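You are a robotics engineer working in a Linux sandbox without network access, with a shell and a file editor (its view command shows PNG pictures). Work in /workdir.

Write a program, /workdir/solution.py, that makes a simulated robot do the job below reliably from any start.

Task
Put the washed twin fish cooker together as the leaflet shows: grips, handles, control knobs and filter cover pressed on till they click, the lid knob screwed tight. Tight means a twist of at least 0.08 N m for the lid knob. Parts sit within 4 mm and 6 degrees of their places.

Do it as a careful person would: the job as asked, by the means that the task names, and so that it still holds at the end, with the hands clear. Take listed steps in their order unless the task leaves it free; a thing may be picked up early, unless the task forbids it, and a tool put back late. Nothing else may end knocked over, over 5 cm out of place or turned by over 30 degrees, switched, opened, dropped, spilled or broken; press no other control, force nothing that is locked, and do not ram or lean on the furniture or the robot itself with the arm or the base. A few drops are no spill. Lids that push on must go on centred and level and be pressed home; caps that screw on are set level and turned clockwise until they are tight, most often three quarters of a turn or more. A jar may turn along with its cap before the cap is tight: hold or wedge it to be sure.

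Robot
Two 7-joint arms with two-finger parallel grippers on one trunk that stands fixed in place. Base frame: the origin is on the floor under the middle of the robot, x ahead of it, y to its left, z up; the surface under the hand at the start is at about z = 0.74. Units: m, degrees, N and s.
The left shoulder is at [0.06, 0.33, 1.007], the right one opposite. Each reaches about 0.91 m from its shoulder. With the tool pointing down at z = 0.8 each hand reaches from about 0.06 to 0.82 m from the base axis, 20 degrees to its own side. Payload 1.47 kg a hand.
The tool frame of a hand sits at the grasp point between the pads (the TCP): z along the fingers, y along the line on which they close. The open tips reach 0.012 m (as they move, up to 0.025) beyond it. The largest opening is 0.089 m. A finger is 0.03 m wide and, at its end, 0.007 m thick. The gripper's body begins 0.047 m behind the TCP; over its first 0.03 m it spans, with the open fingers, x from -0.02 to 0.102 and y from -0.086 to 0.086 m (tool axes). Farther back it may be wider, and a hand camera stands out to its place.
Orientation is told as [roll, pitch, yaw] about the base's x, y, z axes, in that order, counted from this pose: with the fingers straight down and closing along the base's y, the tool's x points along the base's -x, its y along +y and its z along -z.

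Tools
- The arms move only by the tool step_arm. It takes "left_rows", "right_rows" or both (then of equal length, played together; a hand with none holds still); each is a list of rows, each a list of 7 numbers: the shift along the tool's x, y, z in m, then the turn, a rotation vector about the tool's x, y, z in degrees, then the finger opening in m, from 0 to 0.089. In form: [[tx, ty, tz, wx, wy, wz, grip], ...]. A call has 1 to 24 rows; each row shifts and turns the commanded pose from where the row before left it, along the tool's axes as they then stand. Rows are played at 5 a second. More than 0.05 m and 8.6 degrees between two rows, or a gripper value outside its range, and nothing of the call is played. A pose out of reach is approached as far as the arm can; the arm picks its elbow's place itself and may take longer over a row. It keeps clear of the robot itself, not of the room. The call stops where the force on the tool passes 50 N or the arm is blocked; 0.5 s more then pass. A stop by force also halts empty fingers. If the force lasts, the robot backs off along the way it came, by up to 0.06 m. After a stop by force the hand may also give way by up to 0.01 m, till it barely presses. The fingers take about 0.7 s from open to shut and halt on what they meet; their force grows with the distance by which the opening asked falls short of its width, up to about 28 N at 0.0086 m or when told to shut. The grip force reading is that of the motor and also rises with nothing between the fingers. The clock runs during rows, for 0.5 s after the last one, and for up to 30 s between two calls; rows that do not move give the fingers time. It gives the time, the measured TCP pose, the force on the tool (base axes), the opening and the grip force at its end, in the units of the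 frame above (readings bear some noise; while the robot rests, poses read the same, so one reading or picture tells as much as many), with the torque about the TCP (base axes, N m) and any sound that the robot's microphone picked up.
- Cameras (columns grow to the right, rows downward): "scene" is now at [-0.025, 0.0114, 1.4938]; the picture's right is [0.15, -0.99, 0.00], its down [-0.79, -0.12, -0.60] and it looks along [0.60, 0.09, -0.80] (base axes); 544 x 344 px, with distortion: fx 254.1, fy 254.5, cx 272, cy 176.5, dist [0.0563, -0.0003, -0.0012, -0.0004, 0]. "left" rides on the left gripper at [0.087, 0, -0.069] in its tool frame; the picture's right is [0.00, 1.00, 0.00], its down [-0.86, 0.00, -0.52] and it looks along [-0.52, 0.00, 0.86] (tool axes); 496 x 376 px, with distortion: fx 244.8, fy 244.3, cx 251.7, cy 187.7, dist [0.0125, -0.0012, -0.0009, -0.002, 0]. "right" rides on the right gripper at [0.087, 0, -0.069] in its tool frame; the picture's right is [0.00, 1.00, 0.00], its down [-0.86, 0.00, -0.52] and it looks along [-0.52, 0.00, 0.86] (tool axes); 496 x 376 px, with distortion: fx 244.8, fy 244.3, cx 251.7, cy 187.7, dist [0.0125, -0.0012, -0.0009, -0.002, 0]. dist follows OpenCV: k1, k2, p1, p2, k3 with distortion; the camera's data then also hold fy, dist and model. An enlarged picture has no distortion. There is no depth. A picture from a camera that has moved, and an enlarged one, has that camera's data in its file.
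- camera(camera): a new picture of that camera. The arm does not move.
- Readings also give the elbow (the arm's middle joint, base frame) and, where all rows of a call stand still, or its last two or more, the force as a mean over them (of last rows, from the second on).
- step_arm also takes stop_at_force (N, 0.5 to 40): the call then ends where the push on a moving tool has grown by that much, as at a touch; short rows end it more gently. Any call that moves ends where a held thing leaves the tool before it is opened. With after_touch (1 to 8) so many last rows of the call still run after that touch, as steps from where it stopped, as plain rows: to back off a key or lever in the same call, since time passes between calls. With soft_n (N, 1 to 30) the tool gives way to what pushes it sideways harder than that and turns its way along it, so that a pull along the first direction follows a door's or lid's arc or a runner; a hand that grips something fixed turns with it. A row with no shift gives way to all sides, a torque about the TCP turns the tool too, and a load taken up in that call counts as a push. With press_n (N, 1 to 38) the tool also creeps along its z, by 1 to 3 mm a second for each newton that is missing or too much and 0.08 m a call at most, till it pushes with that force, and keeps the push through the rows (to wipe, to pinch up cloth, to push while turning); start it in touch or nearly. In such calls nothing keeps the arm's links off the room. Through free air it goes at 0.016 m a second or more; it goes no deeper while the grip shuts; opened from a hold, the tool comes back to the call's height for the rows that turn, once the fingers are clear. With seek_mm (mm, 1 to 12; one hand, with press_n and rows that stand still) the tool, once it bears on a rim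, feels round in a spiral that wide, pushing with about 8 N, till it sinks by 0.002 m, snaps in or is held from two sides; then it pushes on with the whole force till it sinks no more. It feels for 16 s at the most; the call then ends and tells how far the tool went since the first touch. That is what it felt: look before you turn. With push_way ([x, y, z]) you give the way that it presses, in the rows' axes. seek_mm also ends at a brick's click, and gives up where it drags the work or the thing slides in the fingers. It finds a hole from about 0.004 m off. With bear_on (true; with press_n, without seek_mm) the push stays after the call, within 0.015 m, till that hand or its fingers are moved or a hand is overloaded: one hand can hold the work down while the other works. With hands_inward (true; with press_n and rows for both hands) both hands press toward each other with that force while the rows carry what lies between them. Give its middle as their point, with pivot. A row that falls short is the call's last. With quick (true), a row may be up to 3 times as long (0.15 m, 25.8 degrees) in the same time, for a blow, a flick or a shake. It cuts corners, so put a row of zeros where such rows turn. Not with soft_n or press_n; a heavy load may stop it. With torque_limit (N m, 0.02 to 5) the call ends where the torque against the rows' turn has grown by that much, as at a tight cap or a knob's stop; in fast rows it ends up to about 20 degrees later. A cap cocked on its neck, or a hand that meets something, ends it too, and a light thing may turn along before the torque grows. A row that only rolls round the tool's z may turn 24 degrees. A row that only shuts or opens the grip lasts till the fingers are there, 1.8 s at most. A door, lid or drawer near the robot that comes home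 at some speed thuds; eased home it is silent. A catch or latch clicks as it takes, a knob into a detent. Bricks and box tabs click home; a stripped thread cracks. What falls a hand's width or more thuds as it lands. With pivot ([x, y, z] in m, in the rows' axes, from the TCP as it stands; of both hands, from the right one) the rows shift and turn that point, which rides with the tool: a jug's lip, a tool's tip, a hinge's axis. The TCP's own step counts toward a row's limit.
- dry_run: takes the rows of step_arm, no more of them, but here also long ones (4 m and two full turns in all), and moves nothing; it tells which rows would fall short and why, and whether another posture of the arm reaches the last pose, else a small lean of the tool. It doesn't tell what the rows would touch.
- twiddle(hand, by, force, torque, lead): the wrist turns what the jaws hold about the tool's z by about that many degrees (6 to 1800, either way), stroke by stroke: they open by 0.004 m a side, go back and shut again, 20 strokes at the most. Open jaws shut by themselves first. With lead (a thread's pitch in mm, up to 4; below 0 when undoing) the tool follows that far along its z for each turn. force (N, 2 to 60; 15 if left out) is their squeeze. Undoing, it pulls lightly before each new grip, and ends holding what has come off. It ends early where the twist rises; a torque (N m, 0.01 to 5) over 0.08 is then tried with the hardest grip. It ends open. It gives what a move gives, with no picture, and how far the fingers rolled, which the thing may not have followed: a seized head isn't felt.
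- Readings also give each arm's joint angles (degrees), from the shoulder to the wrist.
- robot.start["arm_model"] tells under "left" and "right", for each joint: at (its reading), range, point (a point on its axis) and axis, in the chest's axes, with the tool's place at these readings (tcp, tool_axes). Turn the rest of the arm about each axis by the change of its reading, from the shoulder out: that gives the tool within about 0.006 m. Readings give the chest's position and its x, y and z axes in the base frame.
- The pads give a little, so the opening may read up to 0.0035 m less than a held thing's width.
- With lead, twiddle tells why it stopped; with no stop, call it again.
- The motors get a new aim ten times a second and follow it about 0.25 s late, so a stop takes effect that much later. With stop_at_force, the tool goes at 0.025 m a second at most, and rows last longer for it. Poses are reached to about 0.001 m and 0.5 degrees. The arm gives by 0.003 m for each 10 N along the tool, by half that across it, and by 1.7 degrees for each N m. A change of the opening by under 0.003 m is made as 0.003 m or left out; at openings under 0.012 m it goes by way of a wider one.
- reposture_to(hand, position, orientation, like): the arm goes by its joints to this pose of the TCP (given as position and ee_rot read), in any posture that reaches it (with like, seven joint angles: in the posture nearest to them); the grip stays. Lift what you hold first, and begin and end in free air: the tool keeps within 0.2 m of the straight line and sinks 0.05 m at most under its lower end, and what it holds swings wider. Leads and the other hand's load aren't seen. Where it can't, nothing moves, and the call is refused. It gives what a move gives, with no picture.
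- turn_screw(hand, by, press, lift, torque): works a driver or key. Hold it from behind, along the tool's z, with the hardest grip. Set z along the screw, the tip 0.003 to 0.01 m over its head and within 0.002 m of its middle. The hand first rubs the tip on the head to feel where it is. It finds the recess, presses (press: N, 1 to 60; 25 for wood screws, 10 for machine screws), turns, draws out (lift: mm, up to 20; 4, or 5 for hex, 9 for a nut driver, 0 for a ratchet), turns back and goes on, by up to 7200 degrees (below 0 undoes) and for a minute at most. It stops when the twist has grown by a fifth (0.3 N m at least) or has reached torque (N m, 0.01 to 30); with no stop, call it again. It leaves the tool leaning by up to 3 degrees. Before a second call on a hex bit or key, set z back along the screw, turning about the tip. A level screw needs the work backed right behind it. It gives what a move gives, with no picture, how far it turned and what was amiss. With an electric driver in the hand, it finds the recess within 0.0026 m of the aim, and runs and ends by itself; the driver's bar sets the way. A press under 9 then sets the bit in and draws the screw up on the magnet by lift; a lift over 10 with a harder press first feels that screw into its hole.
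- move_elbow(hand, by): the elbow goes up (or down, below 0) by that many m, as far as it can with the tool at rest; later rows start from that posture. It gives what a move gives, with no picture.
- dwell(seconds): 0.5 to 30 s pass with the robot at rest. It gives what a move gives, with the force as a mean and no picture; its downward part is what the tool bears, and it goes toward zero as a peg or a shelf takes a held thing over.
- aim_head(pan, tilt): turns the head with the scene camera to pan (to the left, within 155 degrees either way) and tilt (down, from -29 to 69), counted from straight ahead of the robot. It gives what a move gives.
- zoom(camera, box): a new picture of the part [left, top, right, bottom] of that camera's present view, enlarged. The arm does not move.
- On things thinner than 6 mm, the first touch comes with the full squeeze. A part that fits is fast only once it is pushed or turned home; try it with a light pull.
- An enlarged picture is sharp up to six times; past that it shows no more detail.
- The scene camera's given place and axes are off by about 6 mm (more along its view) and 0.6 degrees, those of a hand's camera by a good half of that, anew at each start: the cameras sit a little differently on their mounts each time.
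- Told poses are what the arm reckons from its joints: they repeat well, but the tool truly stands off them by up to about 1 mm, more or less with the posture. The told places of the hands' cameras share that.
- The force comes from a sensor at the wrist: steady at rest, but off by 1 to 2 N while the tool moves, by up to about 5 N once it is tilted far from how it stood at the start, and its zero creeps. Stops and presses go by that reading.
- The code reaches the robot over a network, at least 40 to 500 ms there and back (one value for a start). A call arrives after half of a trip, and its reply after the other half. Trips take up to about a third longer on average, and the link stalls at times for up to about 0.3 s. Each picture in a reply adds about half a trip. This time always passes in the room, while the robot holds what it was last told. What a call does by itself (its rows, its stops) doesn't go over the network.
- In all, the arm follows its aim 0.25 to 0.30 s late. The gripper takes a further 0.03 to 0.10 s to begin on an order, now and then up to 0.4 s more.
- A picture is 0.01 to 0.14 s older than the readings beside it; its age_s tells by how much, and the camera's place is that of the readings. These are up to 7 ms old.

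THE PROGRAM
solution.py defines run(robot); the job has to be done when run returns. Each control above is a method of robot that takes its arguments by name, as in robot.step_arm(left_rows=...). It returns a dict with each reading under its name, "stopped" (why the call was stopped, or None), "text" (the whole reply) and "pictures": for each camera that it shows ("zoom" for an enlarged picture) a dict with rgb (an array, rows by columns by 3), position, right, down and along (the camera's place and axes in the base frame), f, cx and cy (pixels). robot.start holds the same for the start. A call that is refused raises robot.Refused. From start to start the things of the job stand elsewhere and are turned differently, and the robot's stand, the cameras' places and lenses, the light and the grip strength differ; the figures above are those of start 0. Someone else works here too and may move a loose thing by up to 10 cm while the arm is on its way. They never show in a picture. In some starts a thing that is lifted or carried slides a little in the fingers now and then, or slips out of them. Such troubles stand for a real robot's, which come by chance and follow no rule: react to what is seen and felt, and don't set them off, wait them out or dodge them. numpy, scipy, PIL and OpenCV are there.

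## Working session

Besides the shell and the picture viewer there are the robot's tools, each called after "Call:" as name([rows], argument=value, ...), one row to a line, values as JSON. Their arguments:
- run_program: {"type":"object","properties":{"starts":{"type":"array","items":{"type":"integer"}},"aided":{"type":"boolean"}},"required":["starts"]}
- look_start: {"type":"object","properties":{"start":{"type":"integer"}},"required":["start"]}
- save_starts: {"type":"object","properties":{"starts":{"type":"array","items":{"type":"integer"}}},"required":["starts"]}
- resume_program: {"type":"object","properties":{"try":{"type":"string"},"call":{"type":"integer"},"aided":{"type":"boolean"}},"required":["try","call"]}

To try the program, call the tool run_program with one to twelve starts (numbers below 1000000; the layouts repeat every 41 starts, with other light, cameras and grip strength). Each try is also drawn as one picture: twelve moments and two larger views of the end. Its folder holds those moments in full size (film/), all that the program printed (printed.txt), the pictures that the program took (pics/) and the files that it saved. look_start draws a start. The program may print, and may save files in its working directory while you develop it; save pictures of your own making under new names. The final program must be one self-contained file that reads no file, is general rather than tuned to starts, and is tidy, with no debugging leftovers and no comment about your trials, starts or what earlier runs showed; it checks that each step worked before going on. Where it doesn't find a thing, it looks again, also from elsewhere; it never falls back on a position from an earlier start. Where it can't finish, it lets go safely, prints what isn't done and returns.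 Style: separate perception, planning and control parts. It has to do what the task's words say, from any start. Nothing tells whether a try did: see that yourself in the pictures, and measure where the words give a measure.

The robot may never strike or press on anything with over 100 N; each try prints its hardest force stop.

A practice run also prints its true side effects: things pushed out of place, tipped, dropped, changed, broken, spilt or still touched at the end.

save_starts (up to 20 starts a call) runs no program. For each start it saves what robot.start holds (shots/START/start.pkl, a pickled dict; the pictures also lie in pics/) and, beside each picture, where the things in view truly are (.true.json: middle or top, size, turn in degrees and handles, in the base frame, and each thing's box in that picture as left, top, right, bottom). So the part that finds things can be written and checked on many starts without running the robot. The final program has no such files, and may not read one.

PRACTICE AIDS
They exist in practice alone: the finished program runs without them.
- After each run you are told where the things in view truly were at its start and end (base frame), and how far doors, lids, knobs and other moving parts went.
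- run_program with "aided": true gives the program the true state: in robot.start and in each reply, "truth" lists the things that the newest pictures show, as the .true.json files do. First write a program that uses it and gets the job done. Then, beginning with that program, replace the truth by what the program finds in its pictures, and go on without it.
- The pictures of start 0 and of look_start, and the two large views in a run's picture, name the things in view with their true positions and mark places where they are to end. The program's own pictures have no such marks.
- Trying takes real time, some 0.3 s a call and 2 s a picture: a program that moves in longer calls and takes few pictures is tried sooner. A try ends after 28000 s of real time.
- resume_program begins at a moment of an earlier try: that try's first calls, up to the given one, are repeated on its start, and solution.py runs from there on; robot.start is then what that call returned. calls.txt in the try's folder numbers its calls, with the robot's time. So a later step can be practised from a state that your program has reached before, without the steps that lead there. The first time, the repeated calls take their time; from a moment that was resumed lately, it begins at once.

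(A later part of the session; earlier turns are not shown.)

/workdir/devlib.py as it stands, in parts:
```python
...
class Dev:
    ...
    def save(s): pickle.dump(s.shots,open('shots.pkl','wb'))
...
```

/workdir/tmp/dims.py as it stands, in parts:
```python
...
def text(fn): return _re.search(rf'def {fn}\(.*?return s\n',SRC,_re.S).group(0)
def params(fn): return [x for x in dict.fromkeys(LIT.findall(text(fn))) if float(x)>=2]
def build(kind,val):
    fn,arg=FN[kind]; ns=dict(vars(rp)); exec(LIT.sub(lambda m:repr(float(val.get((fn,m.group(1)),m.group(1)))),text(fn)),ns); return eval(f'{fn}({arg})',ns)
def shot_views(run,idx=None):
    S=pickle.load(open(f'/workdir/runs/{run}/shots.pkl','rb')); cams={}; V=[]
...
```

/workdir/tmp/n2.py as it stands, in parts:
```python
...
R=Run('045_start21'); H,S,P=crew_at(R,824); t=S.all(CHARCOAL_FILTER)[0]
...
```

Call:
run_program(starts=[443,425,410,411,412,413,414,415,416,417,418,419])

```text
start 443: the program ran to its end; ended at 1791 s after 924 calls; force stops 0; side effects: none; picture: runs/049_start443/film.png
truly, at the start (base frame, m): fish cooker housing middle [0.656, 0.21, 0.802], turned -94.0 degrees; enamel oil pot middle [0.538, 0.821, 0.798], turned -179.0 degrees; heater unit middle [0.543, 0.519, 0.817], turned -88.0 degrees; element guard middle [0.527, -0.345, 0.778], turned 1.0 degrees; small fry basket middle [0.315, 0.018, 0.794], turned 13.0 degrees; small fry basket middle [0.33, -0.318, 0.795], turned 1.0 degrees; drip cup middle [0.322, 0.593, 0.768], turned -123.0 degrees; fish cooker lid middle [0.523, -0.1, 0.763], turned 1.0 degrees; grease filter middle [0.724, -0.174, 0.752], turned -19.0 degrees; charcoal filter middle [0.74, -0.25, 0.752], turned 0.0 degrees; red heat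 knob middle [0.288, 0.797, 0.756], turned -78.0 degrees; white timer knob middle [0.301, 0.849, 0.756], turned 57.0 degrees; basket handle middle [0.713, -0.063, 0.757], turned 0.0 degrees; side grip middle [0.324, 0.338, 0.752], turned 22.0 degrees; basket handle middle [0.769, -0.032, 0.757], turned 165.0 degrees; side grip middle [0.449, 0.346, 0.752], turned -86.0 degrees
truly, at the end (base frame, m): fish cooker housing middle [0.637, 0.21, 0.802], turned -94.0 degrees; enamel oil pot middle [0.61, 0.217, 0.818], turned 86.0 degrees; heater unit middle [0.656, 0.214, 0.841], turned -94.0 degrees; element guard middle [0.606, 0.217, 0.816], turned 86.0 degrees; small fry basket middle [0.586, 0.272, 0.836], turned -93.0 degrees; small fry basket middle [0.578, 0.167, 0.836], turned -93.0 degrees; drip cup middle [0.672, 0.073, 0.824], turned 86.0 degrees; fish cooker lid middle [0.611, 0.218, 0.876], turned -94.0 degrees; red heat knob middle [0.745, 0.246, 0.909], turned -93.0 degrees; white timer knob middle [0.74, 0.17, 0.909], turned -94.0 degrees; basket handle middle [0.472, 0.279, 0.881], turned -94.0 degrees; side grip middle [0.6, 0.359, 0.842], turned 86.0 degrees; basket handle middle [0.465, 0.174, 0.881], turned -93.0 degrees; side grip middle [0.581, 0.079, 0.842], turned 86.0 degrees; filter cover middle [0.633, 0.216, 0.889], turned 86.0 degrees; lid knob middle [0.569, 0.221, 0.886], turned -14.0 degrees
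Trying the basket again: the left arm was halted: stopped in row 2 (left hand): the held thing left the tool; the commanded pose is now the measured one.
Trying the basket again: the left arm was halted: stopped in row 7 (left hand): the held thing left the tool; the commanded pose is now the measured one.
Trying the handle again: the right arm was halted: stopped in row 7 (right hand): the held thing left the tool; the commanded pose is now the measured one.
Trying the lid again: the left arm was halted: stopped in row 6 (left hand): the held thing left the tool; the commanded pose is now the measured one.
All parts are mounted.

start 425: the program ran to its end; ended at 1659 s after 806 calls; force stops 0; side effects: none; picture: runs/049_start425/film.png
truly, at the start (base frame, m): fish cooker housing middle [0.573, 0.275, 0.802], turned -91.0 degrees; enamel oil pot middle [0.482, 0.826, 0.798], turned 4.0 degrees; heater unit middle [0.508, 0.588, 0.817], turned -86.0 degrees; element guard middle [0.514, -0.278, 0.778], turned -15.0 degrees; small fry basket middle [0.281, -0.028, 0.795], turned -14.0 degrees; small fry basket middle [0.289, -0.268, 0.795], turned 0.0 degrees; drip cup middle [0.262, 0.722, 0.768], turned -75.0 degrees; fish cooker lid middle [0.486, -0.055, 0.763], turned 0.0 degrees; grease filter middle [0.69, -0.13, 0.752], turned 0.0 degrees; charcoal filter middle [0.69, -0.2, 0.752], turned 0.0 degrees; red heat knob middle [0.324, 0.866, 0.756], turned -71.0 degrees; white timer knob middle [0.29, 0.784, 0.756], turned -83.0 degrees; basket handle middle [0.663, -0.013, 0.757], turned 0.0 degrees; side grip middle [0.264, 0.417, 0.752], turned 55.0 degrees; basket handle middle [0.717, -0.013, 0.757], turned 0.0 degrees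; side grip middle [0.287, 0.59, 0.76], turned -139.0 degrees
truly, at the end (base frame, m): fish cooker housing middle [0.572, 0.275, 0.802], turned -91.0 degrees; enamel oil pot middle [0.544, 0.281, 0.818], turned -92.0 degrees; heater unit middle [0.59, 0.28, 0.841], turned -91.0 degrees; element guard middle [0.54, 0.282, 0.816], turned 89.0 degrees; small fry basket middle [0.518, 0.334, 0.836], turned -91.0 degrees; small fry basket middle [0.515, 0.229, 0.836], turned -91.0 degrees; drip cup middle [0.613, 0.138, 0.824], turned 90.0 degrees; fish cooker lid middle [0.545, 0.281, 0.876], turned -91.0 degrees; red heat knob middle [0.678, 0.316, 0.909], turned -91.0 degrees; white timer knob middle [0.676, 0.24, 0.909], turned -91.0 degrees; basket handle middle [0.404, 0.335, 0.881], turned -91.0 degrees; side grip middle [0.527, 0.421, 0.842], turned 89.0 degrees; basket handle middle [0.402, 0.231, 0.881], turned -91.0 degrees; side grip middle [0.523, 0.141, 0.842], turned 89.0 degrees; filter cover middle [0.567, 0.281, 0.889], turned 89.0 degrees; lid knob middle [0.503, 0.282, 0.886], turned -82.0 degrees
Trying the basket again: the left arm was halted: stopped in row 2 (left hand): the held thing left the tool; the commanded pose is now the measured one.
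All parts are mounted.

start 410: the program ran to its end; ended at 1605 s after 810 calls; force stops 0; side effects: none; picture: runs/049_start410/film.png
truly, at the start (base frame, m): fish cooker housing middle [0.631, 0.259, 0.802], turned -82.0 degrees; enamel oil pot middle [0.592, 0.857, 0.798], turned -174.0 degrees; heater unit middle [0.525, 0.561, 0.817], turned -92.0 degrees; element guard middle [0.53, -0.365, 0.778], turned 173.0 degrees; small fry basket middle [0.358, 0.141, 0.787], turned 98.0 degrees; small fry basket middle [0.339, -0.268, 0.795], turned 0.0 degrees; drip cup middle [0.344, 0.645, 0.768], turned -45.0 degrees; fish cooker lid middle [0.536, -0.055, 0.763], turned 0.0 degrees; grease filter middle [0.74, -0.13, 0.752], turned 0.0 degrees; charcoal filter middle [0.74, -0.2, 0.752], turned 0.0 degrees; red heat knob middle [0.285, 0.912, 0.755], turned -131.0 degrees; white timer knob middle [0.327, 0.796, 0.756], turned 178.0 degrees; basket handle middle [0.713, -0.013, 0.757], turned 0.0 degrees; side grip middle [0.332, 0.593, 0.76], turned -92.0 degrees; basket handle middle [0.767, -0.013, 0.757], turned 0.0 degrees; side grip middle [0.342, 0.493, 0.76], turned -36.0 degrees
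truly, at the end (base frame, m): fish cooker housing middle [0.63, 0.26, 0.802], turned -82.0 degrees; enamel oil pot middle [0.603, 0.261, 0.818], turned 98.0 degrees; heater unit middle [0.646, 0.268, 0.841], turned -82.0 degrees; element guard middle [0.599, 0.261, 0.816], turned -82.0 degrees; small fry basket middle [0.568, 0.311, 0.836], turned -83.0 degrees; small fry basket middle [0.58, 0.205, 0.836], turned -82.0 degrees; drip cup middle [0.692, 0.131, 0.824], turned 98.0 degrees; fish cooker lid middle [0.603, 0.261, 0.876], turned -83.0 degrees; red heat knob middle [0.727, 0.317, 0.909], turned -83.0 degrees; white timer knob middle [0.738, 0.242, 0.909], turned -82.0 degrees; basket handle middle [0.455, 0.296, 0.881], turned -82.0 degrees; side grip middle [0.602, 0.12, 0.842], turned 98.0 degrees; basket handle middle [0.468, 0.189, 0.881], turned -82.0 degrees; side grip middle [0.564, 0.398, 0.842], turned -82.0 degrees; filter cover middle [0.625, 0.264, 0.889], turned 97.0 degrees; lid knob middle [0.561, 0.256, 0.886], turned 83.0 degrees
All parts are mounted.

start 411: the program ran to its end; ended at 1643 s after 837 calls; force stops 0; side effects: none; picture: runs/049_start411/film.png
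truly, at the start (base frame, m): fish cooker housing middle [0.561, 0.213, 0.802], turned 161.0 degrees; enamel oil pot middle [0.47, 0.771, 0.798], turned 102.0 degrees; heater unit middle [0.488, 0.5, 0.817], turned -90.0 degrees; element guard middle [0.462, -0.407, 0.778], turned 116.0 degrees; small fry basket middle [0.275, -0.1, 0.795], turned 0.0 degrees; small fry basket middle [0.276, -0.32, 0.795], turned 0.0 degrees; drip cup middle [0.291, 0.675, 0.768], turned -76.0 degrees; fish cooker lid middle [0.472, -0.106, 0.763], turned 0.0 degrees; grease filter middle [0.691, -0.176, 0.752], turned -3.0 degrees; charcoal filter middle [0.705, -0.256, 0.752], turned 133.0 degrees; red heat knob middle [0.29, 0.861, 0.753], turned 23.0 degrees; white timer knob middle [0.234, 0.783, 0.754], turned 155.0 degrees; basket handle middle [0.67, -0.058, 0.757], turned -3.0 degrees; side grip middle [0.292, 0.543, 0.76], turned -4.0 degrees; basket handle middle [0.721, -0.072, 0.757], turned 176.0 degrees; side grip middle [0.254, 0.429, 0.76], turned -67.0 degrees
truly, at the end (base frame, m): fish cooker housing middle [0.561, 0.213, 0.802], turned 161.0 degrees; enamel oil pot middle [0.575, 0.238, 0.818], turned -20.0 degrees; heater unit middle [0.559, 0.195, 0.841], turned 162.0 degrees; small fry basket middle [0.633, 0.246, 0.836], turned 160.0 degrees; small fry basket middle [0.534, 0.281, 0.836], turned 161.0 degrees; drip cup middle [0.418, 0.216, 0.824], turned 161.0 degrees; fish cooker lid middle [0.575, 0.238, 0.876], turned 159.0 degrees; red heat knob middle [0.568, 0.1, 0.909], turned 161.0 degrees; white timer knob middle [0.495, 0.124, 0.909], turned 161.0 degrees; basket handle middle [0.67, 0.354, 0.881], turned 161.0 degrees; side grip middle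 [0.449, 0.301, 0.842], turned -18.0 degrees; basket handle middle [0.571, 0.389, 0.881], turned 161.0 degrees; side grip middle [0.714, 0.211, 0.842], turned -19.0 degrees; filter cover middle [0.567, 0.218, 0.889], turned 160.0 degrees; lid knob middle [0.59, 0.278, 0.886], turned -76.0 degrees; long white board middle [0.425, 0.625, 0.775], turned -90.0 degrees
All parts are mounted.

start 412: the program ran to its end; ended at 1637 s after 841 calls; force stops 0; side effects: none; picture: runs/049_start412/film.png
truly, at the start (base frame, m): fish cooker housing middle [0.62, 0.245, 0.802], turned 168.0 degrees; enamel oil pot middle [0.593, 0.855, 0.798], turned -71.0 degrees; heater unit middle [0.557, 0.576, 0.817], turned -87.0 degrees; element guard middle [0.484, -0.308, 0.778], turned 98.0 degrees; small fry basket middle [0.335, -0.073, 0.795], turned -2.0 degrees; small fry basket middle [0.329, -0.266, 0.795], turned -2.0 degrees; drip cup middle [0.366, 0.684, 0.768], turned -89.0 degrees; fish cooker lid middle [0.532, -0.058, 0.763], turned -2.0 degrees; grease filter middle [0.723, -0.134, 0.752], turned -87.0 degrees; charcoal filter middle [0.751, -0.202, 0.752], turned 2.0 degrees; red heat knob middle [0.419, 0.851, 0.756], turned 22.0 degrees; white timer knob middle [0.355, 0.88, 0.756], turned 80.0 degrees; basket handle middle [0.717, -0.016, 0.757], turned 2.0 degrees; side grip middle [0.331, 0.575, 0.76], turned -37.0 degrees; basket handle middle [0.771, -0.014, 0.757], turned 2.0 degrees; side grip middle [0.299, 0.389, 0.752], turned -173.0 degrees
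truly, at the end (base frame, m): fish cooker housing middle [0.62, 0.245, 0.802], turned 168.0 degrees; enamel oil pot middle [0.631, 0.27, 0.818], turned 167.0 degrees; heater unit middle [0.621, 0.226, 0.841], turned 168.0 degrees; small fry basket middle [0.688, 0.286, 0.836], turned 166.0 degrees; small fry basket middle [0.586, 0.31, 0.836], turned 168.0 degrees; drip cup middle [0.478, 0.233, 0.824], turned 167.0 degrees; fish cooker lid middle [0.63, 0.27, 0.876], turned 166.0 degrees; red heat knob middle [0.64, 0.133, 0.909], turned 166.0 degrees; white timer knob middle [0.565, 0.149, 0.909], turned 167.0 degrees; basket handle middle [0.714, 0.397, 0.881], turned 167.0 degrees; side grip middle [0.499, 0.32, 0.842], turned -12.0 degrees; basket handle middle [0.61, 0.421, 0.881], turned 168.0 degrees; side grip middle [0.772, 0.26, 0.842], turned -13.0 degrees; filter cover middle [0.625, 0.249, 0.889], turned 166.0 degrees; lid knob middle [0.641, 0.311, 0.886], turned -171.0 degrees; long white board middle [0.488, 0.698, 0.775], turned -87.0 degrees
Trying the basket again: the left arm was halted: stopped in row 6 (left hand): the held thing left the tool; the commanded pose is now the measured one.
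All parts are mounted.

start 413: the program ran to its end; ended at 1598 s after 859 calls; force stops 0; side effects: none; picture: runs/049_start413/film.png
truly, at the start (base frame, m): fish cooker housing middle [0.56, 0.237, 0.802], turned 91.0 degrees; enamel oil pot middle [0.521, 0.821, 0.798], turned -14.0 degrees; heater unit middle [0.488, 0.55, 0.817], turned -90.0 degrees; element guard middle [0.482, -0.359, 0.778], turned -52.0 degrees; small fry basket middle [0.281, -0.055, 0.795], turned 1.0 degrees; small fry basket middle [0.285, -0.275, 0.795], turned 1.0 degrees; drip cup middle [0.242, 0.68, 0.768], turned -122.0 degrees; fish cooker lid middle [0.478, -0.059, 0.763], turned 1.0 degrees; grease filter middle [0.68, -0.133, 0.752], turned 1.0 degrees; charcoal filter middle [0.727, -0.206, 0.752], turned 87.0 degrees; red heat knob middle [0.228, 0.856, 0.753], turned 21.0 degrees; white timer knob middle [0.28, 0.764, 0.756], turned -51.0 degrees; basket handle middle [0.652, -0.016, 0.757], turned 1.0 degrees; side grip middle [0.347, 0.42, 0.757], turned 176.0 degrees; basket handle middle [0.706, -0.015, 0.757], turned 1.0 degrees; side grip middle [0.261, 0.397, 0.752], turned -65.0 degrees
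truly, at the end (base frame, m): fish cooker housing middle [0.56, 0.237, 0.802], turned 90.0 degrees; enamel oil pot middle [0.586, 0.231, 0.818], turned -89.0 degrees; heater unit middle [0.541, 0.231, 0.841], turned 90.0 degrees; element guard middle [0.592, 0.231, 0.816], turned -90.0 degrees; small fry basket middle [0.615, 0.179, 0.836], turned 90.0 degrees; small fry basket middle [0.615, 0.285, 0.836], turned 91.0 degrees; drip cup middle [0.515, 0.374, 0.824], turned -90.0 degrees; fish cooker lid middle [0.586, 0.233, 0.876], turned 91.0 degrees; red heat knob middle [0.454, 0.193, 0.909], turned 90.0 degrees; white timer knob middle [0.454, 0.269, 0.909], turned 89.0 degrees; basket handle middle [0.729, 0.179, 0.881], turned 90.0 degrees; side grip middle [0.606, 0.372, 0.842], turned -90.0 degrees; basket handle middle [0.729, 0.285, 0.881], turned 90.0 degrees; side grip middle [0.608, 0.092, 0.842], turned -90.0 degrees; filter cover middle [0.564, 0.233, 0.889], turned 91.0 degrees; lid knob middle [0.628, 0.234, 0.886], turned -14.0 degrees
All parts are mounted.

start 414: the program ran to its end; ended at 1804 s after 872 calls; force stops 0; side effects: none; picture: runs/049_start414/film.png
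truly, at the start (base frame, m): fish cooker housing middle [0.513, 0.244, 0.802], turned -15.0 degrees; enamel oil pot middle [0.522, 0.864, 0.798], turned -18.0 degrees; heater unit middle [0.509, 0.589, 0.817], turned -82.0 degrees; element guard middle [0.491, -0.369, 0.778], turned -16.0 degrees; small fry basket middle [0.289, -0.048, 0.795], turned 0.0 degrees; small fry basket middle [0.289, -0.268, 0.795], turned 0.0 degrees; drip cup middle [0.281, 0.633, 0.768], turned -80.0 degrees; fish cooker lid middle [0.486, -0.055, 0.763], turned 0.0 degrees; grease filter middle [0.69, -0.13, 0.752], turned 0.0 degrees; charcoal filter middle [0.69, -0.2, 0.752], turned 0.0 degrees; white timer knob middle [0.312, 0.835, 0.756], turned -142.0 degrees; basket handle middle [0.663, -0.013, 0.757], turned 0.0 degrees; side grip middle [0.314, 0.588, 0.76], turned -82.0 degrees; basket handle middle [0.717, -0.013, 0.757], turned 0.0 degrees; side grip middle [0.311, 0.504, 0.76], turned -48.0 degrees; filter cover middle [0.663, -0.282, 0.754], turned 92.0 degrees
truly, at the end (base frame, m): fish cooker housing middle [0.512, 0.248, 0.802], turned -14.0 degrees; enamel oil pot middle [0.5, 0.223, 0.818], turned -15.0 degrees; heater unit middle [0.511, 0.267, 0.841], turned -13.0 degrees; small fry basket middle [0.44, 0.208, 0.836], turned -14.0 degrees; small fry basket middle [0.542, 0.181, 0.836], turned -13.0 degrees; fish cooker lid middle [0.5, 0.223, 0.876], turned -14.0 degrees; red heat knob middle [0.494, 0.36, 0.909], turned -16.0 degrees; white timer knob middle [0.568, 0.343, 0.909], turned -14.0 degrees; basket handle middle [0.413, 0.098, 0.881], turned -14.0 degrees; side grip middle [0.63, 0.169, 0.842], turned 166.0 degrees; basket handle middle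 [0.516, 0.071, 0.881], turned -14.0 degrees; side grip middle [0.359, 0.238, 0.842], turned 165.0 degrees; filter cover middle [0.505, 0.244, 0.889], turned -14.0 degrees; lid knob middle [0.489, 0.182, 0.886], turned -96.0 degrees; long white board middle [0.429, 0.704, 0.775], turned -82.0 degrees
Trying the white knob again: the left arm was halted: stopped in row 16 (left hand): the held thing left the tool; the commanded pose is now the measured one.
Trying the guard again: the right arm was halted: stopped in row 8 (right hand): the held thing left the tool; the commanded pose is now the measured one.
All parts are mounted.

start 415: the program ran to its end; ended at 1632 s after 936 calls; force stops 0; side effects: none; picture: runs/049_start415/film.png
truly, at the start (base frame, m): fish cooker housing middle [0.582, 0.253, 0.802], turned -94.0 degrees; enamel oil pot middle [0.473, 0.827, 0.798], turned 6.0 degrees; heater unit middle [0.506, 0.589, 0.817], turned -84.0 degrees; element guard middle [0.508, -0.363, 0.778], turned -166.0 degrees; small fry basket middle [0.281, -0.059, 0.795], turned 1.0 degrees; small fry basket middle [0.285, -0.279, 0.795], turned 1.0 degrees; drip cup middle [0.341, 0.668, 0.768], turned -4.0 degrees; fish cooker lid middle [0.478, -0.061, 0.763], turned 1.0 degrees; grease filter middle [0.69, -0.13, 0.752], turned 0.0 degrees; charcoal filter middle [0.69, -0.2, 0.752], turned 0.0 degrees; red heat knob middle [0.261, 0.907, 0.756], turned 36.0 degrees; white timer knob middle [0.284, 0.813, 0.756], turned -84.0 degrees; basket handle middle [0.663, -0.013, 0.757], turned 0.0 degrees; side grip middle [0.283, 0.396, 0.752], turned -7.0 degrees; basket handle middle [0.717, -0.013, 0.757], turned 0.0 degrees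; side grip middle [0.281, 0.534, 0.76], turned -174.0 degrees
truly, at the end (base frame, m): fish cooker housing middle [0.583, 0.254, 0.802], turned -94.0 degrees; enamel oil pot middle [0.556, 0.26, 0.818], turned -95.0 degrees; heater unit middle [0.602, 0.257, 0.841], turned -94.0 degrees; element guard middle [0.553, 0.261, 0.816], turned -95.0 degrees; small fry basket middle [0.531, 0.317, 0.836], turned -94.0 degrees; small fry basket middle [0.523, 0.211, 0.836], turned -95.0 degrees; drip cup middle [0.616, 0.114, 0.824], turned 86.0 degrees; fish cooker lid middle [0.556, 0.261, 0.876], turned -94.0 degrees; red heat knob middle [0.692, 0.289, 0.909], turned -94.0 degrees; white timer knob middle [0.686, 0.213, 0.909], turned -93.0 degrees; basket handle middle [0.418, 0.325, 0.881], turned -94.0 degrees; side grip middle [0.546, 0.402, 0.842], turned 86.0 degrees; basket handle middle [0.41, 0.219, 0.881], turned -94.0 degrees; side grip middle [0.526, 0.123, 0.842], turned 86.0 degrees; filter cover middle [0.578, 0.259, 0.889], turned 86.0 degrees; lid knob middle [0.514, 0.264, 0.886], turned 71.0 degrees
Trying the red knob again: the left arm was halted: stopped in row 6 (left hand): the held thing left the tool; the commanded pose is now the measured one.
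Trying the basket again: the left arm was halted: stopped in row 6 (left hand): the held thing left the tool; the commanded pose is now the measured one.
Trying the lid knob again: the right arm was halted: stopped in row 14 (right hand): the held thing left the tool; the commanded pose is now the measured one.
All parts are mounted.

start 416: the program ran to its end; ended at 1634 s after 793 calls; force stops 0; side effects: none; picture: runs/049_start416/film.png
truly, at the start (base frame, m): fish cooker housing middle [0.608, 0.229, 0.802], turned 174.0 degrees; enamel oil pot middle [0.625, 0.766, 0.798], turned -104.0 degrees; heater unit middle [0.538, 0.5, 0.817], turned -90.0 degrees; element guard middle [0.516, -0.395, 0.778], turned 117.0 degrees; small fry basket middle [0.335, -0.089, 0.795], turned 0.0 degrees; small fry basket middle [0.336, -0.309, 0.795], turned 0.0 degrees; drip cup middle [0.337, 0.683, 0.768], turned 72.0 degrees; fish cooker lid middle [0.532, -0.095, 0.763], turned 0.0 degrees; grease filter middle [0.723, -0.175, 0.752], turned 179.0 degrees; charcoal filter middle [0.697, -0.3, 0.752], turned -22.0 degrees; red heat knob middle [0.401, 0.74, 0.756], turned 18.0 degrees; white timer knob middle [0.449, 0.798, 0.756], turned -19.0 degrees; basket handle middle [0.713, -0.063, 0.757], turned 0.0 degrees; side grip middle [0.323, 0.323, 0.752], turned -41.0 degrees; basket handle middle [0.767, -0.063, 0.757], turned 0.0 degrees; side grip middle [0.324, 0.467, 0.76], turned 13.0 degrees
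truly, at the end (base frame, m): fish cooker housing middle [0.607, 0.228, 0.802], turned 174.0 degrees; enamel oil pot middle [0.616, 0.254, 0.818], turned 173.0 degrees; heater unit middle [0.611, 0.21, 0.841], turned 173.0 degrees; element guard middle [0.616, 0.259, 0.816], turned 174.0 degrees; small fry basket middle [0.671, 0.277, 0.836], turned 174.0 degrees; small fry basket middle [0.565, 0.288, 0.836], turned 174.0 degrees; drip cup middle [0.467, 0.198, 0.824], turned -6.0 degrees; fish cooker lid middle [0.616, 0.254, 0.876], turned 174.0 degrees; red heat knob middle [0.639, 0.119, 0.909], turned 172.0 degrees; white timer knob middle [0.564, 0.128, 0.909], turned 174.0 degrees; basket handle middle [0.683, 0.39, 0.881], turned 174.0 degrees; side grip middle [0.757, 0.26, 0.842], turned 174.0 degrees; basket handle middle [0.577, 0.401, 0.881], turned 174.0 degrees; side grip middle [0.478, 0.288, 0.842], turned -6.0 degrees; filter cover middle [0.613, 0.232, 0.889], turned 174.0 degrees; lid knob middle [0.62, 0.296, 0.886], turned 73.0 degrees
All parts are mounted.

start 417: the program ran to its end; ended at 2101 s after 1121 calls; force stops 0; side effects: none; picture: runs/049_start417/film.png
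truly, at the start (base frame, m): fish cooker housing middle [0.538, 0.257, 0.802], turned -90.0 degrees; enamel oil pot middle [0.544, 0.831, 0.798], turned -1.0 degrees; heater unit middle [0.492, 0.563, 0.817], turned -91.0 degrees; element guard middle [0.504, -0.295, 0.778], turned -78.0 degrees; small fry basket middle [0.289, -0.048, 0.795], turned 0.0 degrees; small fry basket middle [0.276, -0.266, 0.795], turned -14.0 degrees; drip cup middle [0.238, 0.74, 0.766], turned 109.0 degrees; fish cooker lid middle [0.486, -0.055, 0.763], turned 0.0 degrees; grease filter middle [0.729, -0.13, 0.752], turned 97.0 degrees; charcoal filter middle [0.69, -0.2, 0.752], turned 0.0 degrees; red heat knob middle [0.307, 0.821, 0.756], turned 95.0 degrees; white timer knob middle [0.239, 0.904, 0.753], turned 56.0 degrees; basket handle middle [0.663, -0.013, 0.757], turned 0.0 degrees; side grip middle [0.272, 0.458, 0.759], turned 121.0 degrees; basket handle middle [0.71, 0.107, 0.754], turned -173.0 degrees; side grip middle [0.355, 0.394, 0.752], turned -19.0 degrees
truly, at the end (base frame, m): fish cooker housing middle [0.532, 0.252, 0.802], turned -89.0 degrees; enamel oil pot middle [0.505, 0.257, 0.818], turned 91.0 degrees; heater unit middle [0.549, 0.256, 0.841], turned -89.0 degrees; element guard middle [0.501, 0.257, 0.816], turned 90.0 degrees; small fry basket middle [0.477, 0.31, 0.836], turned -90.0 degrees; small fry basket middle [0.478, 0.204, 0.836], turned -89.0 degrees; drip cup middle [0.576, 0.118, 0.824], turned -89.0 degrees; fish cooker lid middle [0.505, 0.257, 0.876], turned -89.0 degrees; red heat knob middle [0.635, 0.296, 0.909], turned -90.0 degrees; white timer knob middle [0.637, 0.22, 0.909], turned -89.0 degrees; basket handle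 middle [0.364, 0.203, 0.881], turned -90.0 degrees; side grip middle [0.483, 0.397, 0.842], turned -90.0 degrees; basket handle middle [0.363, 0.31, 0.881], turned -90.0 degrees; side grip middle [0.486, 0.117, 0.842], turned 91.0 degrees; filter cover middle [0.527, 0.257, 0.889], turned -89.0 degrees; lid knob middle [0.463, 0.257, 0.886], turned -61.0 degrees
Trying the drip cup again: the left arm was halted: stopped in row 15 (left hand): the held thing left the tool; the commanded pose is now the measured one.
Trying the white knob again: the left arm was halted: stopped in row 7 (left hand): the held thing left the tool; the commanded pose is now the measured one.
Trying the basket again: the left arm was halted: stopped in row 10 (left hand): the held thing left the tool; the commanded pose is now the measured one.
Trying the charcoal filter again: the left arm was halted: stopped in row 6 (left hand): the held thing left the tool; the commanded pose is now the measured one.
All parts are mounted.

start 418: the program ran to its end; ended at 1875 s after 912 calls; force stops 0; side effects: none; picture: runs/049_start418/film.png
truly, at the start (base frame, m): fish cooker housing middle [0.563, 0.19, 0.802], turned -93.0 degrees; enamel oil pot middle [0.521, 0.764, 0.798], turned -138.0 degrees; heater unit middle [0.484, 0.501, 0.817], turned -91.0 degrees; element guard middle [0.501, -0.412, 0.778], turned 59.0 degrees; small fry basket middle [0.289, -0.073, 0.795], turned -2.0 degrees; small fry basket middle [0.289, -0.318, 0.795], turned 0.0 degrees; drip cup middle [0.29, 0.615, 0.768], turned -63.0 degrees; fish cooker lid middle [0.486, -0.105, 0.763], turned 0.0 degrees; grease filter middle [0.69, -0.18, 0.752], turned 0.0 degrees; charcoal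 filter middle [0.69, -0.25, 0.752], turned 0.0 degrees; red heat knob middle [0.252, 0.826, 0.756], turned -80.0 degrees; white timer knob middle [0.279, 0.719, 0.756], turned 178.0 degrees; basket handle middle [0.663, -0.063, 0.757], turned 0.0 degrees; side grip middle [0.321, 0.336, 0.752], turned 45.0 degrees; basket handle middle [0.717, -0.063, 0.757], turned 0.0 degrees; side grip middle [0.307, 0.518, 0.76], turned 118.0 degrees
truly, at the end (base frame, m): fish cooker housing middle [0.563, 0.191, 0.802], turned -94.0 degrees; enamel oil pot middle [0.536, 0.198, 0.818], turned -95.0 degrees; heater unit middle [0.582, 0.194, 0.841], turned -94.0 degrees; element guard middle [0.532, 0.199, 0.816], turned 86.0 degrees; small fry basket middle [0.51, 0.253, 0.836], turned -93.0 degrees; small fry basket middle [0.504, 0.147, 0.836], turned -93.0 degrees; drip cup middle [0.597, 0.052, 0.824], turned 87.0 degrees; fish cooker lid middle [0.536, 0.198, 0.876], turned -94.0 degrees; red heat knob middle [0.671, 0.226, 0.909], turned -93.0 degrees; white timer knob middle [0.666, 0.15, 0.909], turned -93.0 degrees; basket handle middle [0.397, 0.26, 0.881], turned -94.0 degrees; side grip middle [0.525, 0.339, 0.842], turned 86.0 degrees; basket handle middle [0.39, 0.154, 0.881], turned -94.0 degrees; side grip middle [0.507, 0.06, 0.842], turned -94.0 degrees; filter cover middle [0.558, 0.196, 0.889], turned 86.0 degrees; lid knob middle [0.494, 0.201, 0.886], turned 30.0 degrees
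Trying the white knob again: the left arm was halted: stopped in row 12 (left hand): the held thing left the tool; the commanded pose is now the measured one.
Trying the guard again: the right arm was halted: stopped in row 5 (right hand): the held thing left the tool; the commanded pose is now the measured one.
All parts are mounted.

start 419: the program ran to its end; ended at 1506 s after 811 calls; force stops 0; side effects: none; picture: runs/049_start419/film.png
truly, at the start (base frame, m): fish cooker housing middle [0.557, 0.243, 0.802], turned -88.0 degrees; enamel oil pot middle [0.469, 0.823, 0.798], turned -99.0 degrees; heater unit middle [0.491, 0.553, 0.817], turned -95.0 degrees; element guard middle [0.471, -0.332, 0.778], turned -96.0 degrees; small fry basket middle [0.289, -0.048, 0.795], turned 0.0 degrees; small fry basket middle [0.307, -0.25, 0.795], turned 170.0 degrees; drip cup middle [0.353, 0.657, 0.768], turned 174.0 degrees; fish cooker lid middle [0.513, -0.046, 0.76], turned 0.0 degrees; grease filter middle [0.69, -0.13, 0.752], turned 0.0 degrees; charcoal filter middle [0.657, -0.256, 0.752], turned -100.0 degrees; red heat knob middle [0.259, 0.838, 0.755], turned 146.0 degrees; white timer knob middle [0.313, 0.91, 0.756], turned 58.0 degrees; basket handle middle [0.663, -0.013, 0.757], turned 0.0 degrees; side grip middle [0.323, 0.495, 0.76], turned 160.0 degrees; basket handle middle [0.719, -0.019, 0.757], turned 173.0 degrees; side grip middle [0.275, 0.377, 0.752], turned -141.0 degrees
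truly, at the end (base frame, m): fish cooker housing middle [0.557, 0.242, 0.802], turned -88.0 degrees; enamel oil pot middle [0.529, 0.247, 0.818], turned -88.0 degrees; heater unit middle [0.574, 0.248, 0.841], turned -88.0 degrees; element guard middle [0.526, 0.246, 0.816], turned -87.0 degrees; small fry basket middle [0.498, 0.299, 0.836], turned -88.0 degrees; small fry basket middle [0.503, 0.192, 0.836], turned -88.0 degrees; drip cup middle [0.606, 0.109, 0.824], turned -88.0 degrees; fish cooker lid middle [0.529, 0.247, 0.876], turned -89.0 degrees; red heat knob middle [0.66, 0.289, 0.909], turned -88.0 degrees; white timer knob middle [0.662, 0.213, 0.909], turned -87.0 degrees; basket handle middle [0.384, 0.296, 0.881], turned -88.0 degrees; side grip middle [0.515, 0.106, 0.842], turned -88.0 degrees; basket handle middle [0.389, 0.187, 0.881], turned -88.0 degrees; side grip middle [0.504, 0.386, 0.842], turned -88.0 degrees; filter cover middle [0.551, 0.247, 0.889], turned -89.0 degrees; lid knob middle [0.487, 0.246, 0.886], turned 139.0 degrees
All parts are mounted.
```

```bash
cd /workdir && ls runs/049_start414 runs/049_start414/film && ls tmp | tr '\n' ' ' && grep -rl "truly" runs/049_start414 --include=*.txt --include=*.json | head
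```

```text
runs/049_start414:
calls.txt
film
film.png
pics
printed.txt
solution.py

runs/049_start414/film:
00_0s.png
01_33s.png
02_134s.png
03_188s.png
04_264s.png
05_420s.png
06_584s.png
07_912s.png
08_1068s.png
09_1248s.png
10_1537s.png
11_1804s.png
a1.py a2.py a3.py a4.py a5.py a6.py a7.py a8.py a9.py all.sh b1.py b10.py b11.py b2.py b3.py b39.npy b4.py b5.py b6.py b7.py b8.py b9.py b9.txt bl.py both.sh c1.py c2.py c3.py cal1.py cal2.py cal3.py cal4.py cal7.pkl cal_046_start33.pkl cal_046_start38.pkl cal_046_start39.pkl cl.py d1.py d2.py d_vision_bak.py d_vision_linear.py df1.py df2.py df3.py df4.py df5.py df6.py dims.py dp.py dr.py ds.py e1.py e10.py e2.py e3.py e4.py e45.py e46.py e47.py e48.py e49.py e5.py e50.py e51.py e6.py e7.py e8.py e9.py ed.py er.py expbase.py f1.py f2.py f3.py f39.log f4.py f5.py f_arm_new.py fin.py fit7.pkl fixtures.pkl free.py g1.py g2.py g3.py g4.py g5.py g6.py g7.py g8.py g9.py g9a.txt grip_overlay.py h1.py h2.py h3.py h4.py h5.py hr.py hr2.py hr_a.txt hr_b.txt hs.py k1.py k2.py k3.py k3.sh k4.py leaflet.png lk.py ll.py load.py m.png m1.png m1.py m2.png m2.py mkscenes.py mock.py mv.py n1.py n2.py n3.py n4.py o1 o1.txt o2 o2.txt p1.txt p2.py p2.txt p2r.png p3.py p3r.png p4.py panel0.png panel1.png panel2.png panel3.png panel4.png panel5.png pe.py perch.pkl plantest.py press_exp.py pt.sh pt_a.txt q1.py q2.py q3.py q4.py q5.py q6.py q7.py q8.py q9.py r1.py replay.py rp.py rp27.txt rp31.txt s1.log s1.py s12.png s7.png ser.py show.py sol_029.py ss.py st.py st1.py st2.py stiff.py sv.py t.py t1.py t2.py t3.py t4.py t5.py tb.py tr.py tw.py u1.py u2.py u3.py u4.py u5.py u6.py u7.py v1.py v2.py v3.py v4.py val.pkl w1.py w2.py w3.py w4.py 
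```

```bash
cd /workdir/tmp && cat > chk049.py <<'EOF'
import numpy as np
# end truths: name: (x, y, z, yaw)
T={
443:dict(H=(656-19,210,802,-94),pot=(610,217,818,86),heater=(656,214,841,-94),guard=(606,217,816,86),b=[(586,272,836,-93),(578,167,836,-93)],cup=(672,73,824,86),lid=(611,218,876,-94),red=(745,246,909,-93),white=(740,170,909,-94),h=[(472,279,881,-94),(465,174,881,-93)],g=[(600,359,842,86),(581,79,842,86)],cover=(633,216,889,86),lk=(569,221,886,0)),
425:dict(H=(572,275,802,-91),pot=(544,281,818,-92),heater=(590,280,841,-91),guard=(540,282,816,89),b=[(518,334,836,-91),(515,229,836,-91)],cup=(613,138,824,90),lid=(545,281,876,-91),red=(678,316,909,-91),white=(676,240,909,-91),h=[(404,335,881,-91),(402,231,881,-91)],g=[(527,421,842,89),(523,141,842,89)],cover=(567,281,889,89),lk=(503,282,886,0)),
410:dict(H=(630,260,802,-82),pot=(603,261,818,98),heater=(646,268,841,-82),guard=(599,261,816,-82),b=[(568,311,836,-83),(580,205,836,-82)],cup=(692,131,824,98),lid=(603,261,876,-83),red=(727,317,909,-83),white=(738,242,909,-82),h=[(455,296,881,-82),(468,189,881,-82)],g=[(602,120,842,98),(564,398,842,-82)],cover=(625,264,889,97),lk=(561,256,886,0)),
411:dict(H=(561,213,802,161),pot=(575,238,818,-20),heater=(559,195,841,162),b=[(633,246,836,160),(534,281,836,161)],cup=(418,216,824,161),lid=(575,238,876,159),red=(568,100,909,161),white=(495,124,909,161),h=[(670,354,881,161),(571,389,881,161)],g=[(449,301,842,-18),(714,211,842,-19)],cover=(567,218,889,160),lk=(590,278,886,0)),
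412:dict(H=(620,245,802,168),pot=(631,270,818,167),heater=(621,226,841,168),b=[(688,286,836,166),(586,310,836,168)],cup=(478,233,824,167),lid=(630,270,876,166),red=(640,133,909,166),white=(565,149,909,167),h=[(714,397,881,167),(610,421,881,168)],g=[(499,320,842,-12),(772,260,842,-13)],cover=(625,249,889,166),lk=(641,311,886,0)),
413:dict(H=(560,237,802,90),pot=(586,231,818,-89),heater=(541,231,841,90),guard=(592,231,816,-90),b=[(615,179,836,90),(615,285,836,91)],cup=(515,374,824,-90),lid=(586,233,876,91),red=(454,193,909,90),white=(454,269,909,89),h=[(729,179,881,90),(729,285,881,90)],g=[(606,372,842,-90),(608,92,842,-90)],cover=(564,233,889,91),lk=(628,234,886,0)),
414:dict(H=(512,248,802,-14),pot=(500,223,818,-15),heater=(511,267,841,-13),b=[(440,208,836,-14),(542,181,836,-13)],lid=(500,223,876,-14),red=(494,360,909,-16),white=(568,343,909,-14),h=[(413,98,881,-14),(516,71,881,-14)],g=[(630,169,842,166),(359,238,842,165)],cover=(505,244,889,-14),lk=(489,182,886,0)),
415:dict(H=(583,254,802,-94),pot=(556,260,818,-95),heater=(602,257,841,-94),guard=(553,261,816,-95),b=[(531,317,836,-94),(523,211,836,-95)],cup=(616,114,824,86),lid=(556,261,876,-94),red=(692,289,909,-94),white=(686,213,909,-93),h=[(418,325,881,-94),(410,219,881,-94)],g=[(546,402,842,86),(526,123,842,86)],cover=(578,259,889,86),lk=(514,264,886,0)),
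416:dict(H=(607,228,802,174),pot=(616,254,818,173),heater=(611,210,841,173),guard=(616,259,816,174),b=[(671,277,836,174),(565,288,836,174)],cup=(467,198,824,-6),lid=(616,254,876,174),red=(639,119,909,172),white=(564,128,909,174),h=[(683,390,881,174),(577,401,881,174)],g=[(757,260,842,174),(478,288,842,-6)],cover=(613,232,889,174),lk=(620,296,886,0)),
417:dict(H=(532,252,802,-89),pot=(505,257,818,91),heater=(549,256,841,-89),guard=(501,257,816,90),b=[(477,310,836,-90),(478,204,836,-89)],cup=(576,118,824,-89),lid=(505,257,876,-89),red=(635,296,909,-90),white=(637,220,909,-89),h=[(364,203,881,-90),(363,310,881,-90)],g=[(483,397,842,-90),(486,117,842,91)],cover=(527,257,889,-89),lk=(463,257,886,0)),
418:dict(H=(563,191,802,-94),pot=(536,198,818,-95),heater=(582,194,841,-94),guard=(532,199,816,86),b=[(510,253,836,-93),(504,147,836,-93)],cup=(597,52,824,87),lid=(536,198,876,-94),red=(671,226,909,-93),white=(666,150,909,-93),h=[(397,260,881,-94),(390,154,881,-94)],g=[(525,339,842,86),(507,60,842,-94)],cover=(558,196,889,86),lk=(494,201,886,0)),
419:dict(H=(557,242,802,-88),pot=(529,247,818,-88),heater=(574,248,841,-88),guard=(526,246,816,-87),b=[(498,299,836,-88),(503,192,836,-88)],cup=(606,109,824,-88),lid=(529,247,876,-89),red=(660,289,909,-88),white=(662,213,909,-87),h=[(384,296,881,-88),(389,187,881,-88)],g=[(515,106,842,-88),(504,386,842,-88)],cover=(551,247,889,-89),lk=(487,246,886,0)),
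}
W=dict(pot=[(0,0,818)],heater=[(0,43.6,841)],guard=[(0,-5,816)],b=[(-53,-28,836),(53,-28,836)],cup=[(141.5,70,824)],lid=[(0,0,876)],red=[(-38,132,909)],white=[(38,132,909)],h=[(-53,-142.5,881),(53,-142.5,881)],g=[(-140,-20,842),(140,-20,842)],cover=[(0,22,889)],lk=[(0,-42,886)])
per=dict(pot=180,guard=180,cup=180,g=180,cover=180,lk=None)
for n,t in T.items():
    x,y,z,a=t['H']; R=lambda a:np.array([[np.cos(np.radians(a)),-np.sin(np.radians(a))],[np.sin(np.radians(a)),np.cos(np.radians(a))]])
    o=np.array([x,y])-R(a)@(6.1,26.25)
    out=[]
    for k,v in t.items():
        if k=='H':continue
        for p in (v if isinstance(v,list) else [v]):
            l=np.r_[R(-a)@(np.array(p[:2])-o),p[2]]
            d=min(np.linalg.norm(l-w) for w in W[k]); P=per.get(k,360)
            da=0 if P is None else abs((p[3]-a+P/2)%P-P/2)
            out.append((d,da,k))
    print(n,'worst mm',[(k,round(d,1)) for d,_,k in sorted(out)[::-1][:3]],'worst deg',max(o[1] for o in out),'unlisted',[k for k in W if k not in t])
EOF
python chk049.py
```

```text
443 worst mm [('h', np.float64(1.9)), ('b', np.float64(1.6)), ('pot', np.float64(1.5))] worst deg 1.0 unlisted []
425 worst mm [('h', np.float64(2.1)), ('pot', np.float64(1.9)), ('b', np.float64(1.9))] worst deg 1.0 unlisted []
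410 worst mm [('b', np.float64(3.0)), ('red', np.float64(2.1)), ('h', np.float64(1.8))] worst deg 1.0 unlisted []
411 worst mm [('cover', np.float64(3.2)), ('lk', np.float64(2.7)), ('lid', np.float64(2.2))] worst deg 2.0 unlisted ['guard']
412 worst mm [('cup', np.float64(2.7)), ('b', np.float64(2.3)), ('cover', np.float64(2.2))] worst deg 2.0 unlisted ['guard']
413 worst mm [('lk', np.float64(3.1)), ('lid', np.float64(2.1)), ('cover', np.float64(2.1))] worst deg 1.0 unlisted []
414 worst mm [('b', np.float64(3.8)), ('b', np.float64(2.3)), ('h', np.float64(2.0))] worst deg 2.0 unlisted ['guard', 'cup']
415 worst mm [('b', np.float64(2.6)), ('pot', np.float64(2.3)), ('heater', np.float64(2.3))] worst deg 1.0 unlisted []
416 worst mm [('white', np.float64(1.8)), ('b', np.float64(1.5)), ('b', np.float64(1.3))] worst deg 2.0 unlisted []
417 worst mm [('red', np.float64(2.8)), ('heater', np.float64(2.4)), ('white', np.float64(2.3))] worst deg 1.0 unlisted []
418 worst mm [('b', np.float64(3.1)), ('h', np.float64(2.5)), ('h', np.float64(2.4))] worst deg 1.0 unlisted []
419 worst mm [('b', np.float64(2.7)), ('h', np.float64(2.4)), ('h', np.float64(2.4))] worst deg 1.0 unlisted []
```

View /workdir/runs/049_start414/film.png

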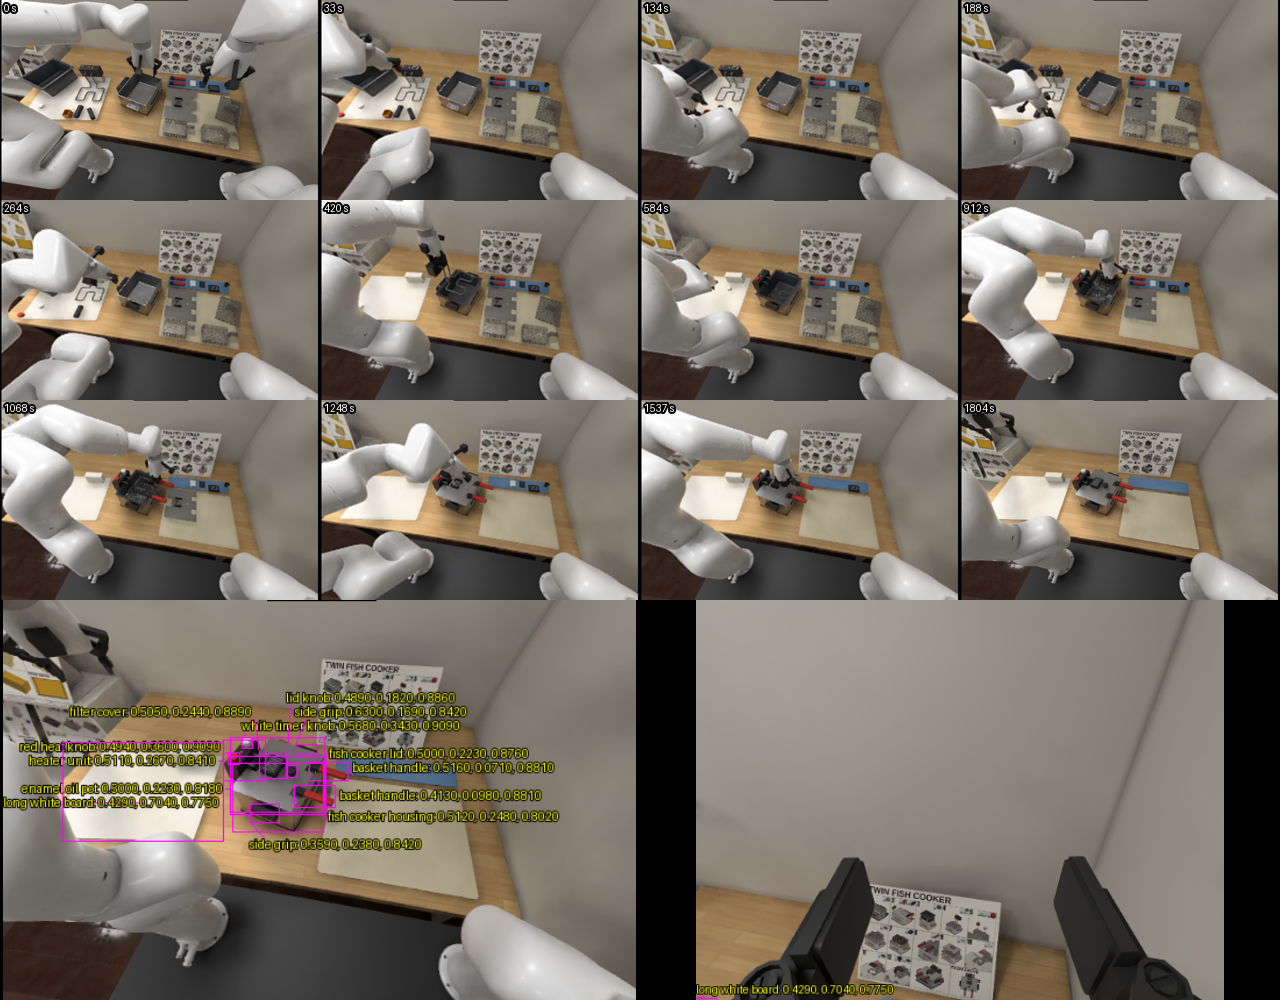

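```bash
cd /workdir && cmp solution.py runs/049_start414/solution.py && echo same; for n in 443 425 410 411 412 413 414 415 416 417 418 419; do echo -n "$n snaps: $(grep -ci 'snap\|click' runs/049_start$n/calls.txt) twiddles: "; grep -c twiddle runs/049_start$n/calls.txt; done; grep twiddle runs/049_start414/calls.txt | cut -c1-400; tail -12 runs/049_start414/calls.txt | cut -c1-200; ls runs/049_start414/pics | tail -12; cat tmp/f1.py
```

```text
same
443 snaps: 0 twiddles: 2
425 snaps: 0 twiddles: 2
410 snaps: 0 twiddles: 2
411 snaps: 0 twiddles: 2
412 snaps: 0 twiddles: 2
413 snaps: 0 twiddles: 2
414 snaps: 0 twiddles: 2
415 snaps: 0 twiddles: 2
416 snaps: 0 twiddles: 2
417 snaps: 0 twiddles: 2
418 snaps: 0 twiddles: 2
419 snaps: 0 twiddles: 2
792 1598.0 s twiddle
793 1658.3 s twiddle
861 1785.8 s step_arm
862 1787.3 s step_arm
863 1788.7 s step_arm
864 1791.6 s reposture_to
865 1791.9 s zoom
866 1792.3 s zoom
867 1794.0 s reposture_to
868 1795.2 s step_arm
869 1795.5 s camera
870 1796.0 s zoom
871 1801.3 s step_arm
872 1804.2 s reposture_to
913_left.json
913_left.png
916_left.json
916_left.png
924_zoom.json
924_zoom.png
925_zoom.json
925_zoom.png
928_left.json
928_left.png
929_zoom.json
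929_zoom.png
from mock import *
from PIL import Image
def fview(run,n):
    f=glob.glob(f'/workdir/runs/{run}/pics/{n:03d}_*.png')[0]; p=json.load(open(f[:-3]+'json')); p['rgb']=np.array(Image.open(f).convert('RGB'))
    return View(p,Camera(p,np.eye(4)),np.eye(4))
def fpics(run): return sorted(int(f.split('/')[-1].split('_')[0]) for f in glob.glob(f'/workdir/runs/{run}/pics/*.png'))
if __name__=='__main__':
    run='046_start38'
    for n in fpics(run):
        if n>440:
            v=fview(run,n)
            if abs(v.eye[2]-1.16)<0.01: print(n,mmv(v.eye,0),round(v.f),end=' | ')
class Final:
    """views of a final-build run, with the calibration redone"""
    def __init__(s,run):
        s.run=run; s.n=int(run.split('start')[1]); s.crew=Crew(Mock(s.n)); s.H={h.side:h for h in s.crew.planner.hands}; s.told={k:h.camera.pose for k,h in s.H.items()}; s.S=s.crew.scene; s.L=Lookout(s.crew)
        s.names={int(f.split('/')[-1].split('_')[0]):f for f in glob.glob(f'/workdir/runs/{run}/pics/*.png')}; s.side={}; last='left'
        for n in sorted(s.names):
            k=s.names[n].split('_')[-1][:-4]; last=s.side[n]=last if k=='zoom' else k
    def view(s,n,w=WIDEST,side=None):
        f=s.names[n]; p=json.load(open(f[:-3]+'json')); p['rgb']=np.array(Image.open(f).convert('RGB')); h=side or s.side[n]
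        if h=='scene': return View(p,Camera(p,np.eye(4)),np.eye(4))
        T=camera_pose(p)@inverse(s.told[h]); return View(p,s.H[h].camera,T,[(gripper_boxes(w)[:9]+np.array([[-2],[2]])*MM,T)])
    def survey(s):
        cache=f'/workdir/tmp/cal_{s.run}.pkl'
        if glob.glob(cache):
            m,th=pickle.load(open(cache,'rb'))
            for k in m: s.H[k].camera.pose=m[k]
            al=[Thing(KINDS[n],p) for n,p in th]; s.S.parts=[t for t in al if t.kind in PARTS]; s.S.fixtures=[t for t in al if t.kind not in PARTS]; return
        ns=[n for n in sorted(s.names) if n]; k=[i for i,n in enumerate(ns) if s.side[n]=='scene'][0]
        first=[s.view(n) for n in ns[:k]]; s.L.sweep=lambda shift:list(first); s.crew.link.picture=lambda *a:(lambda f:{**json.load(open(f[:-3]+'json')),'rgb':np.array(Image.open(f).convert('RGB'))})(s.names[ns[k]])
        rest=iter(ns[k+1:]); s.crew.go=lambda *a:None; s.H['left'].look=lambda *a:s.view(next(rest))
        s.L.survey(); pickle.dump(({k:h.camera.pose for k,h in s.H.items()},[(t.kind.name,t.pose) for t in s.S.parts+s.S.fixtures]),open(cache,'wb'))
```

```bash
cd /workdir/tmp && cat > fin049.py <<'EOF'
import glob,json,numpy as np
from PIL import Image,ImageDraw
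ims=[]
for n in (443,425,410,411,412,413,414,415,416,417,418,419):
    fs=sorted(glob.glob(f'/workdir/runs/049_start{n}/pics/*.png'),key=lambda f:int(f.split('/')[-1].split('_')[0]))
    im=Image.open(fs[-2]).convert('RGB').resize((440,334)); ImageDraw.Draw(im).text((4,4),f'{n} {fs[-2].split("/")[-1]}',fill='yellow'); ims.append(im)
M=Image.new('RGB',(440*4,334*3))
for i,im in enumerate(ims): M.paste(im,(440*(i%4),334*(i//4)))
M.save('m.png')
EOF
python fin049.py
```

```text
(no output)
```

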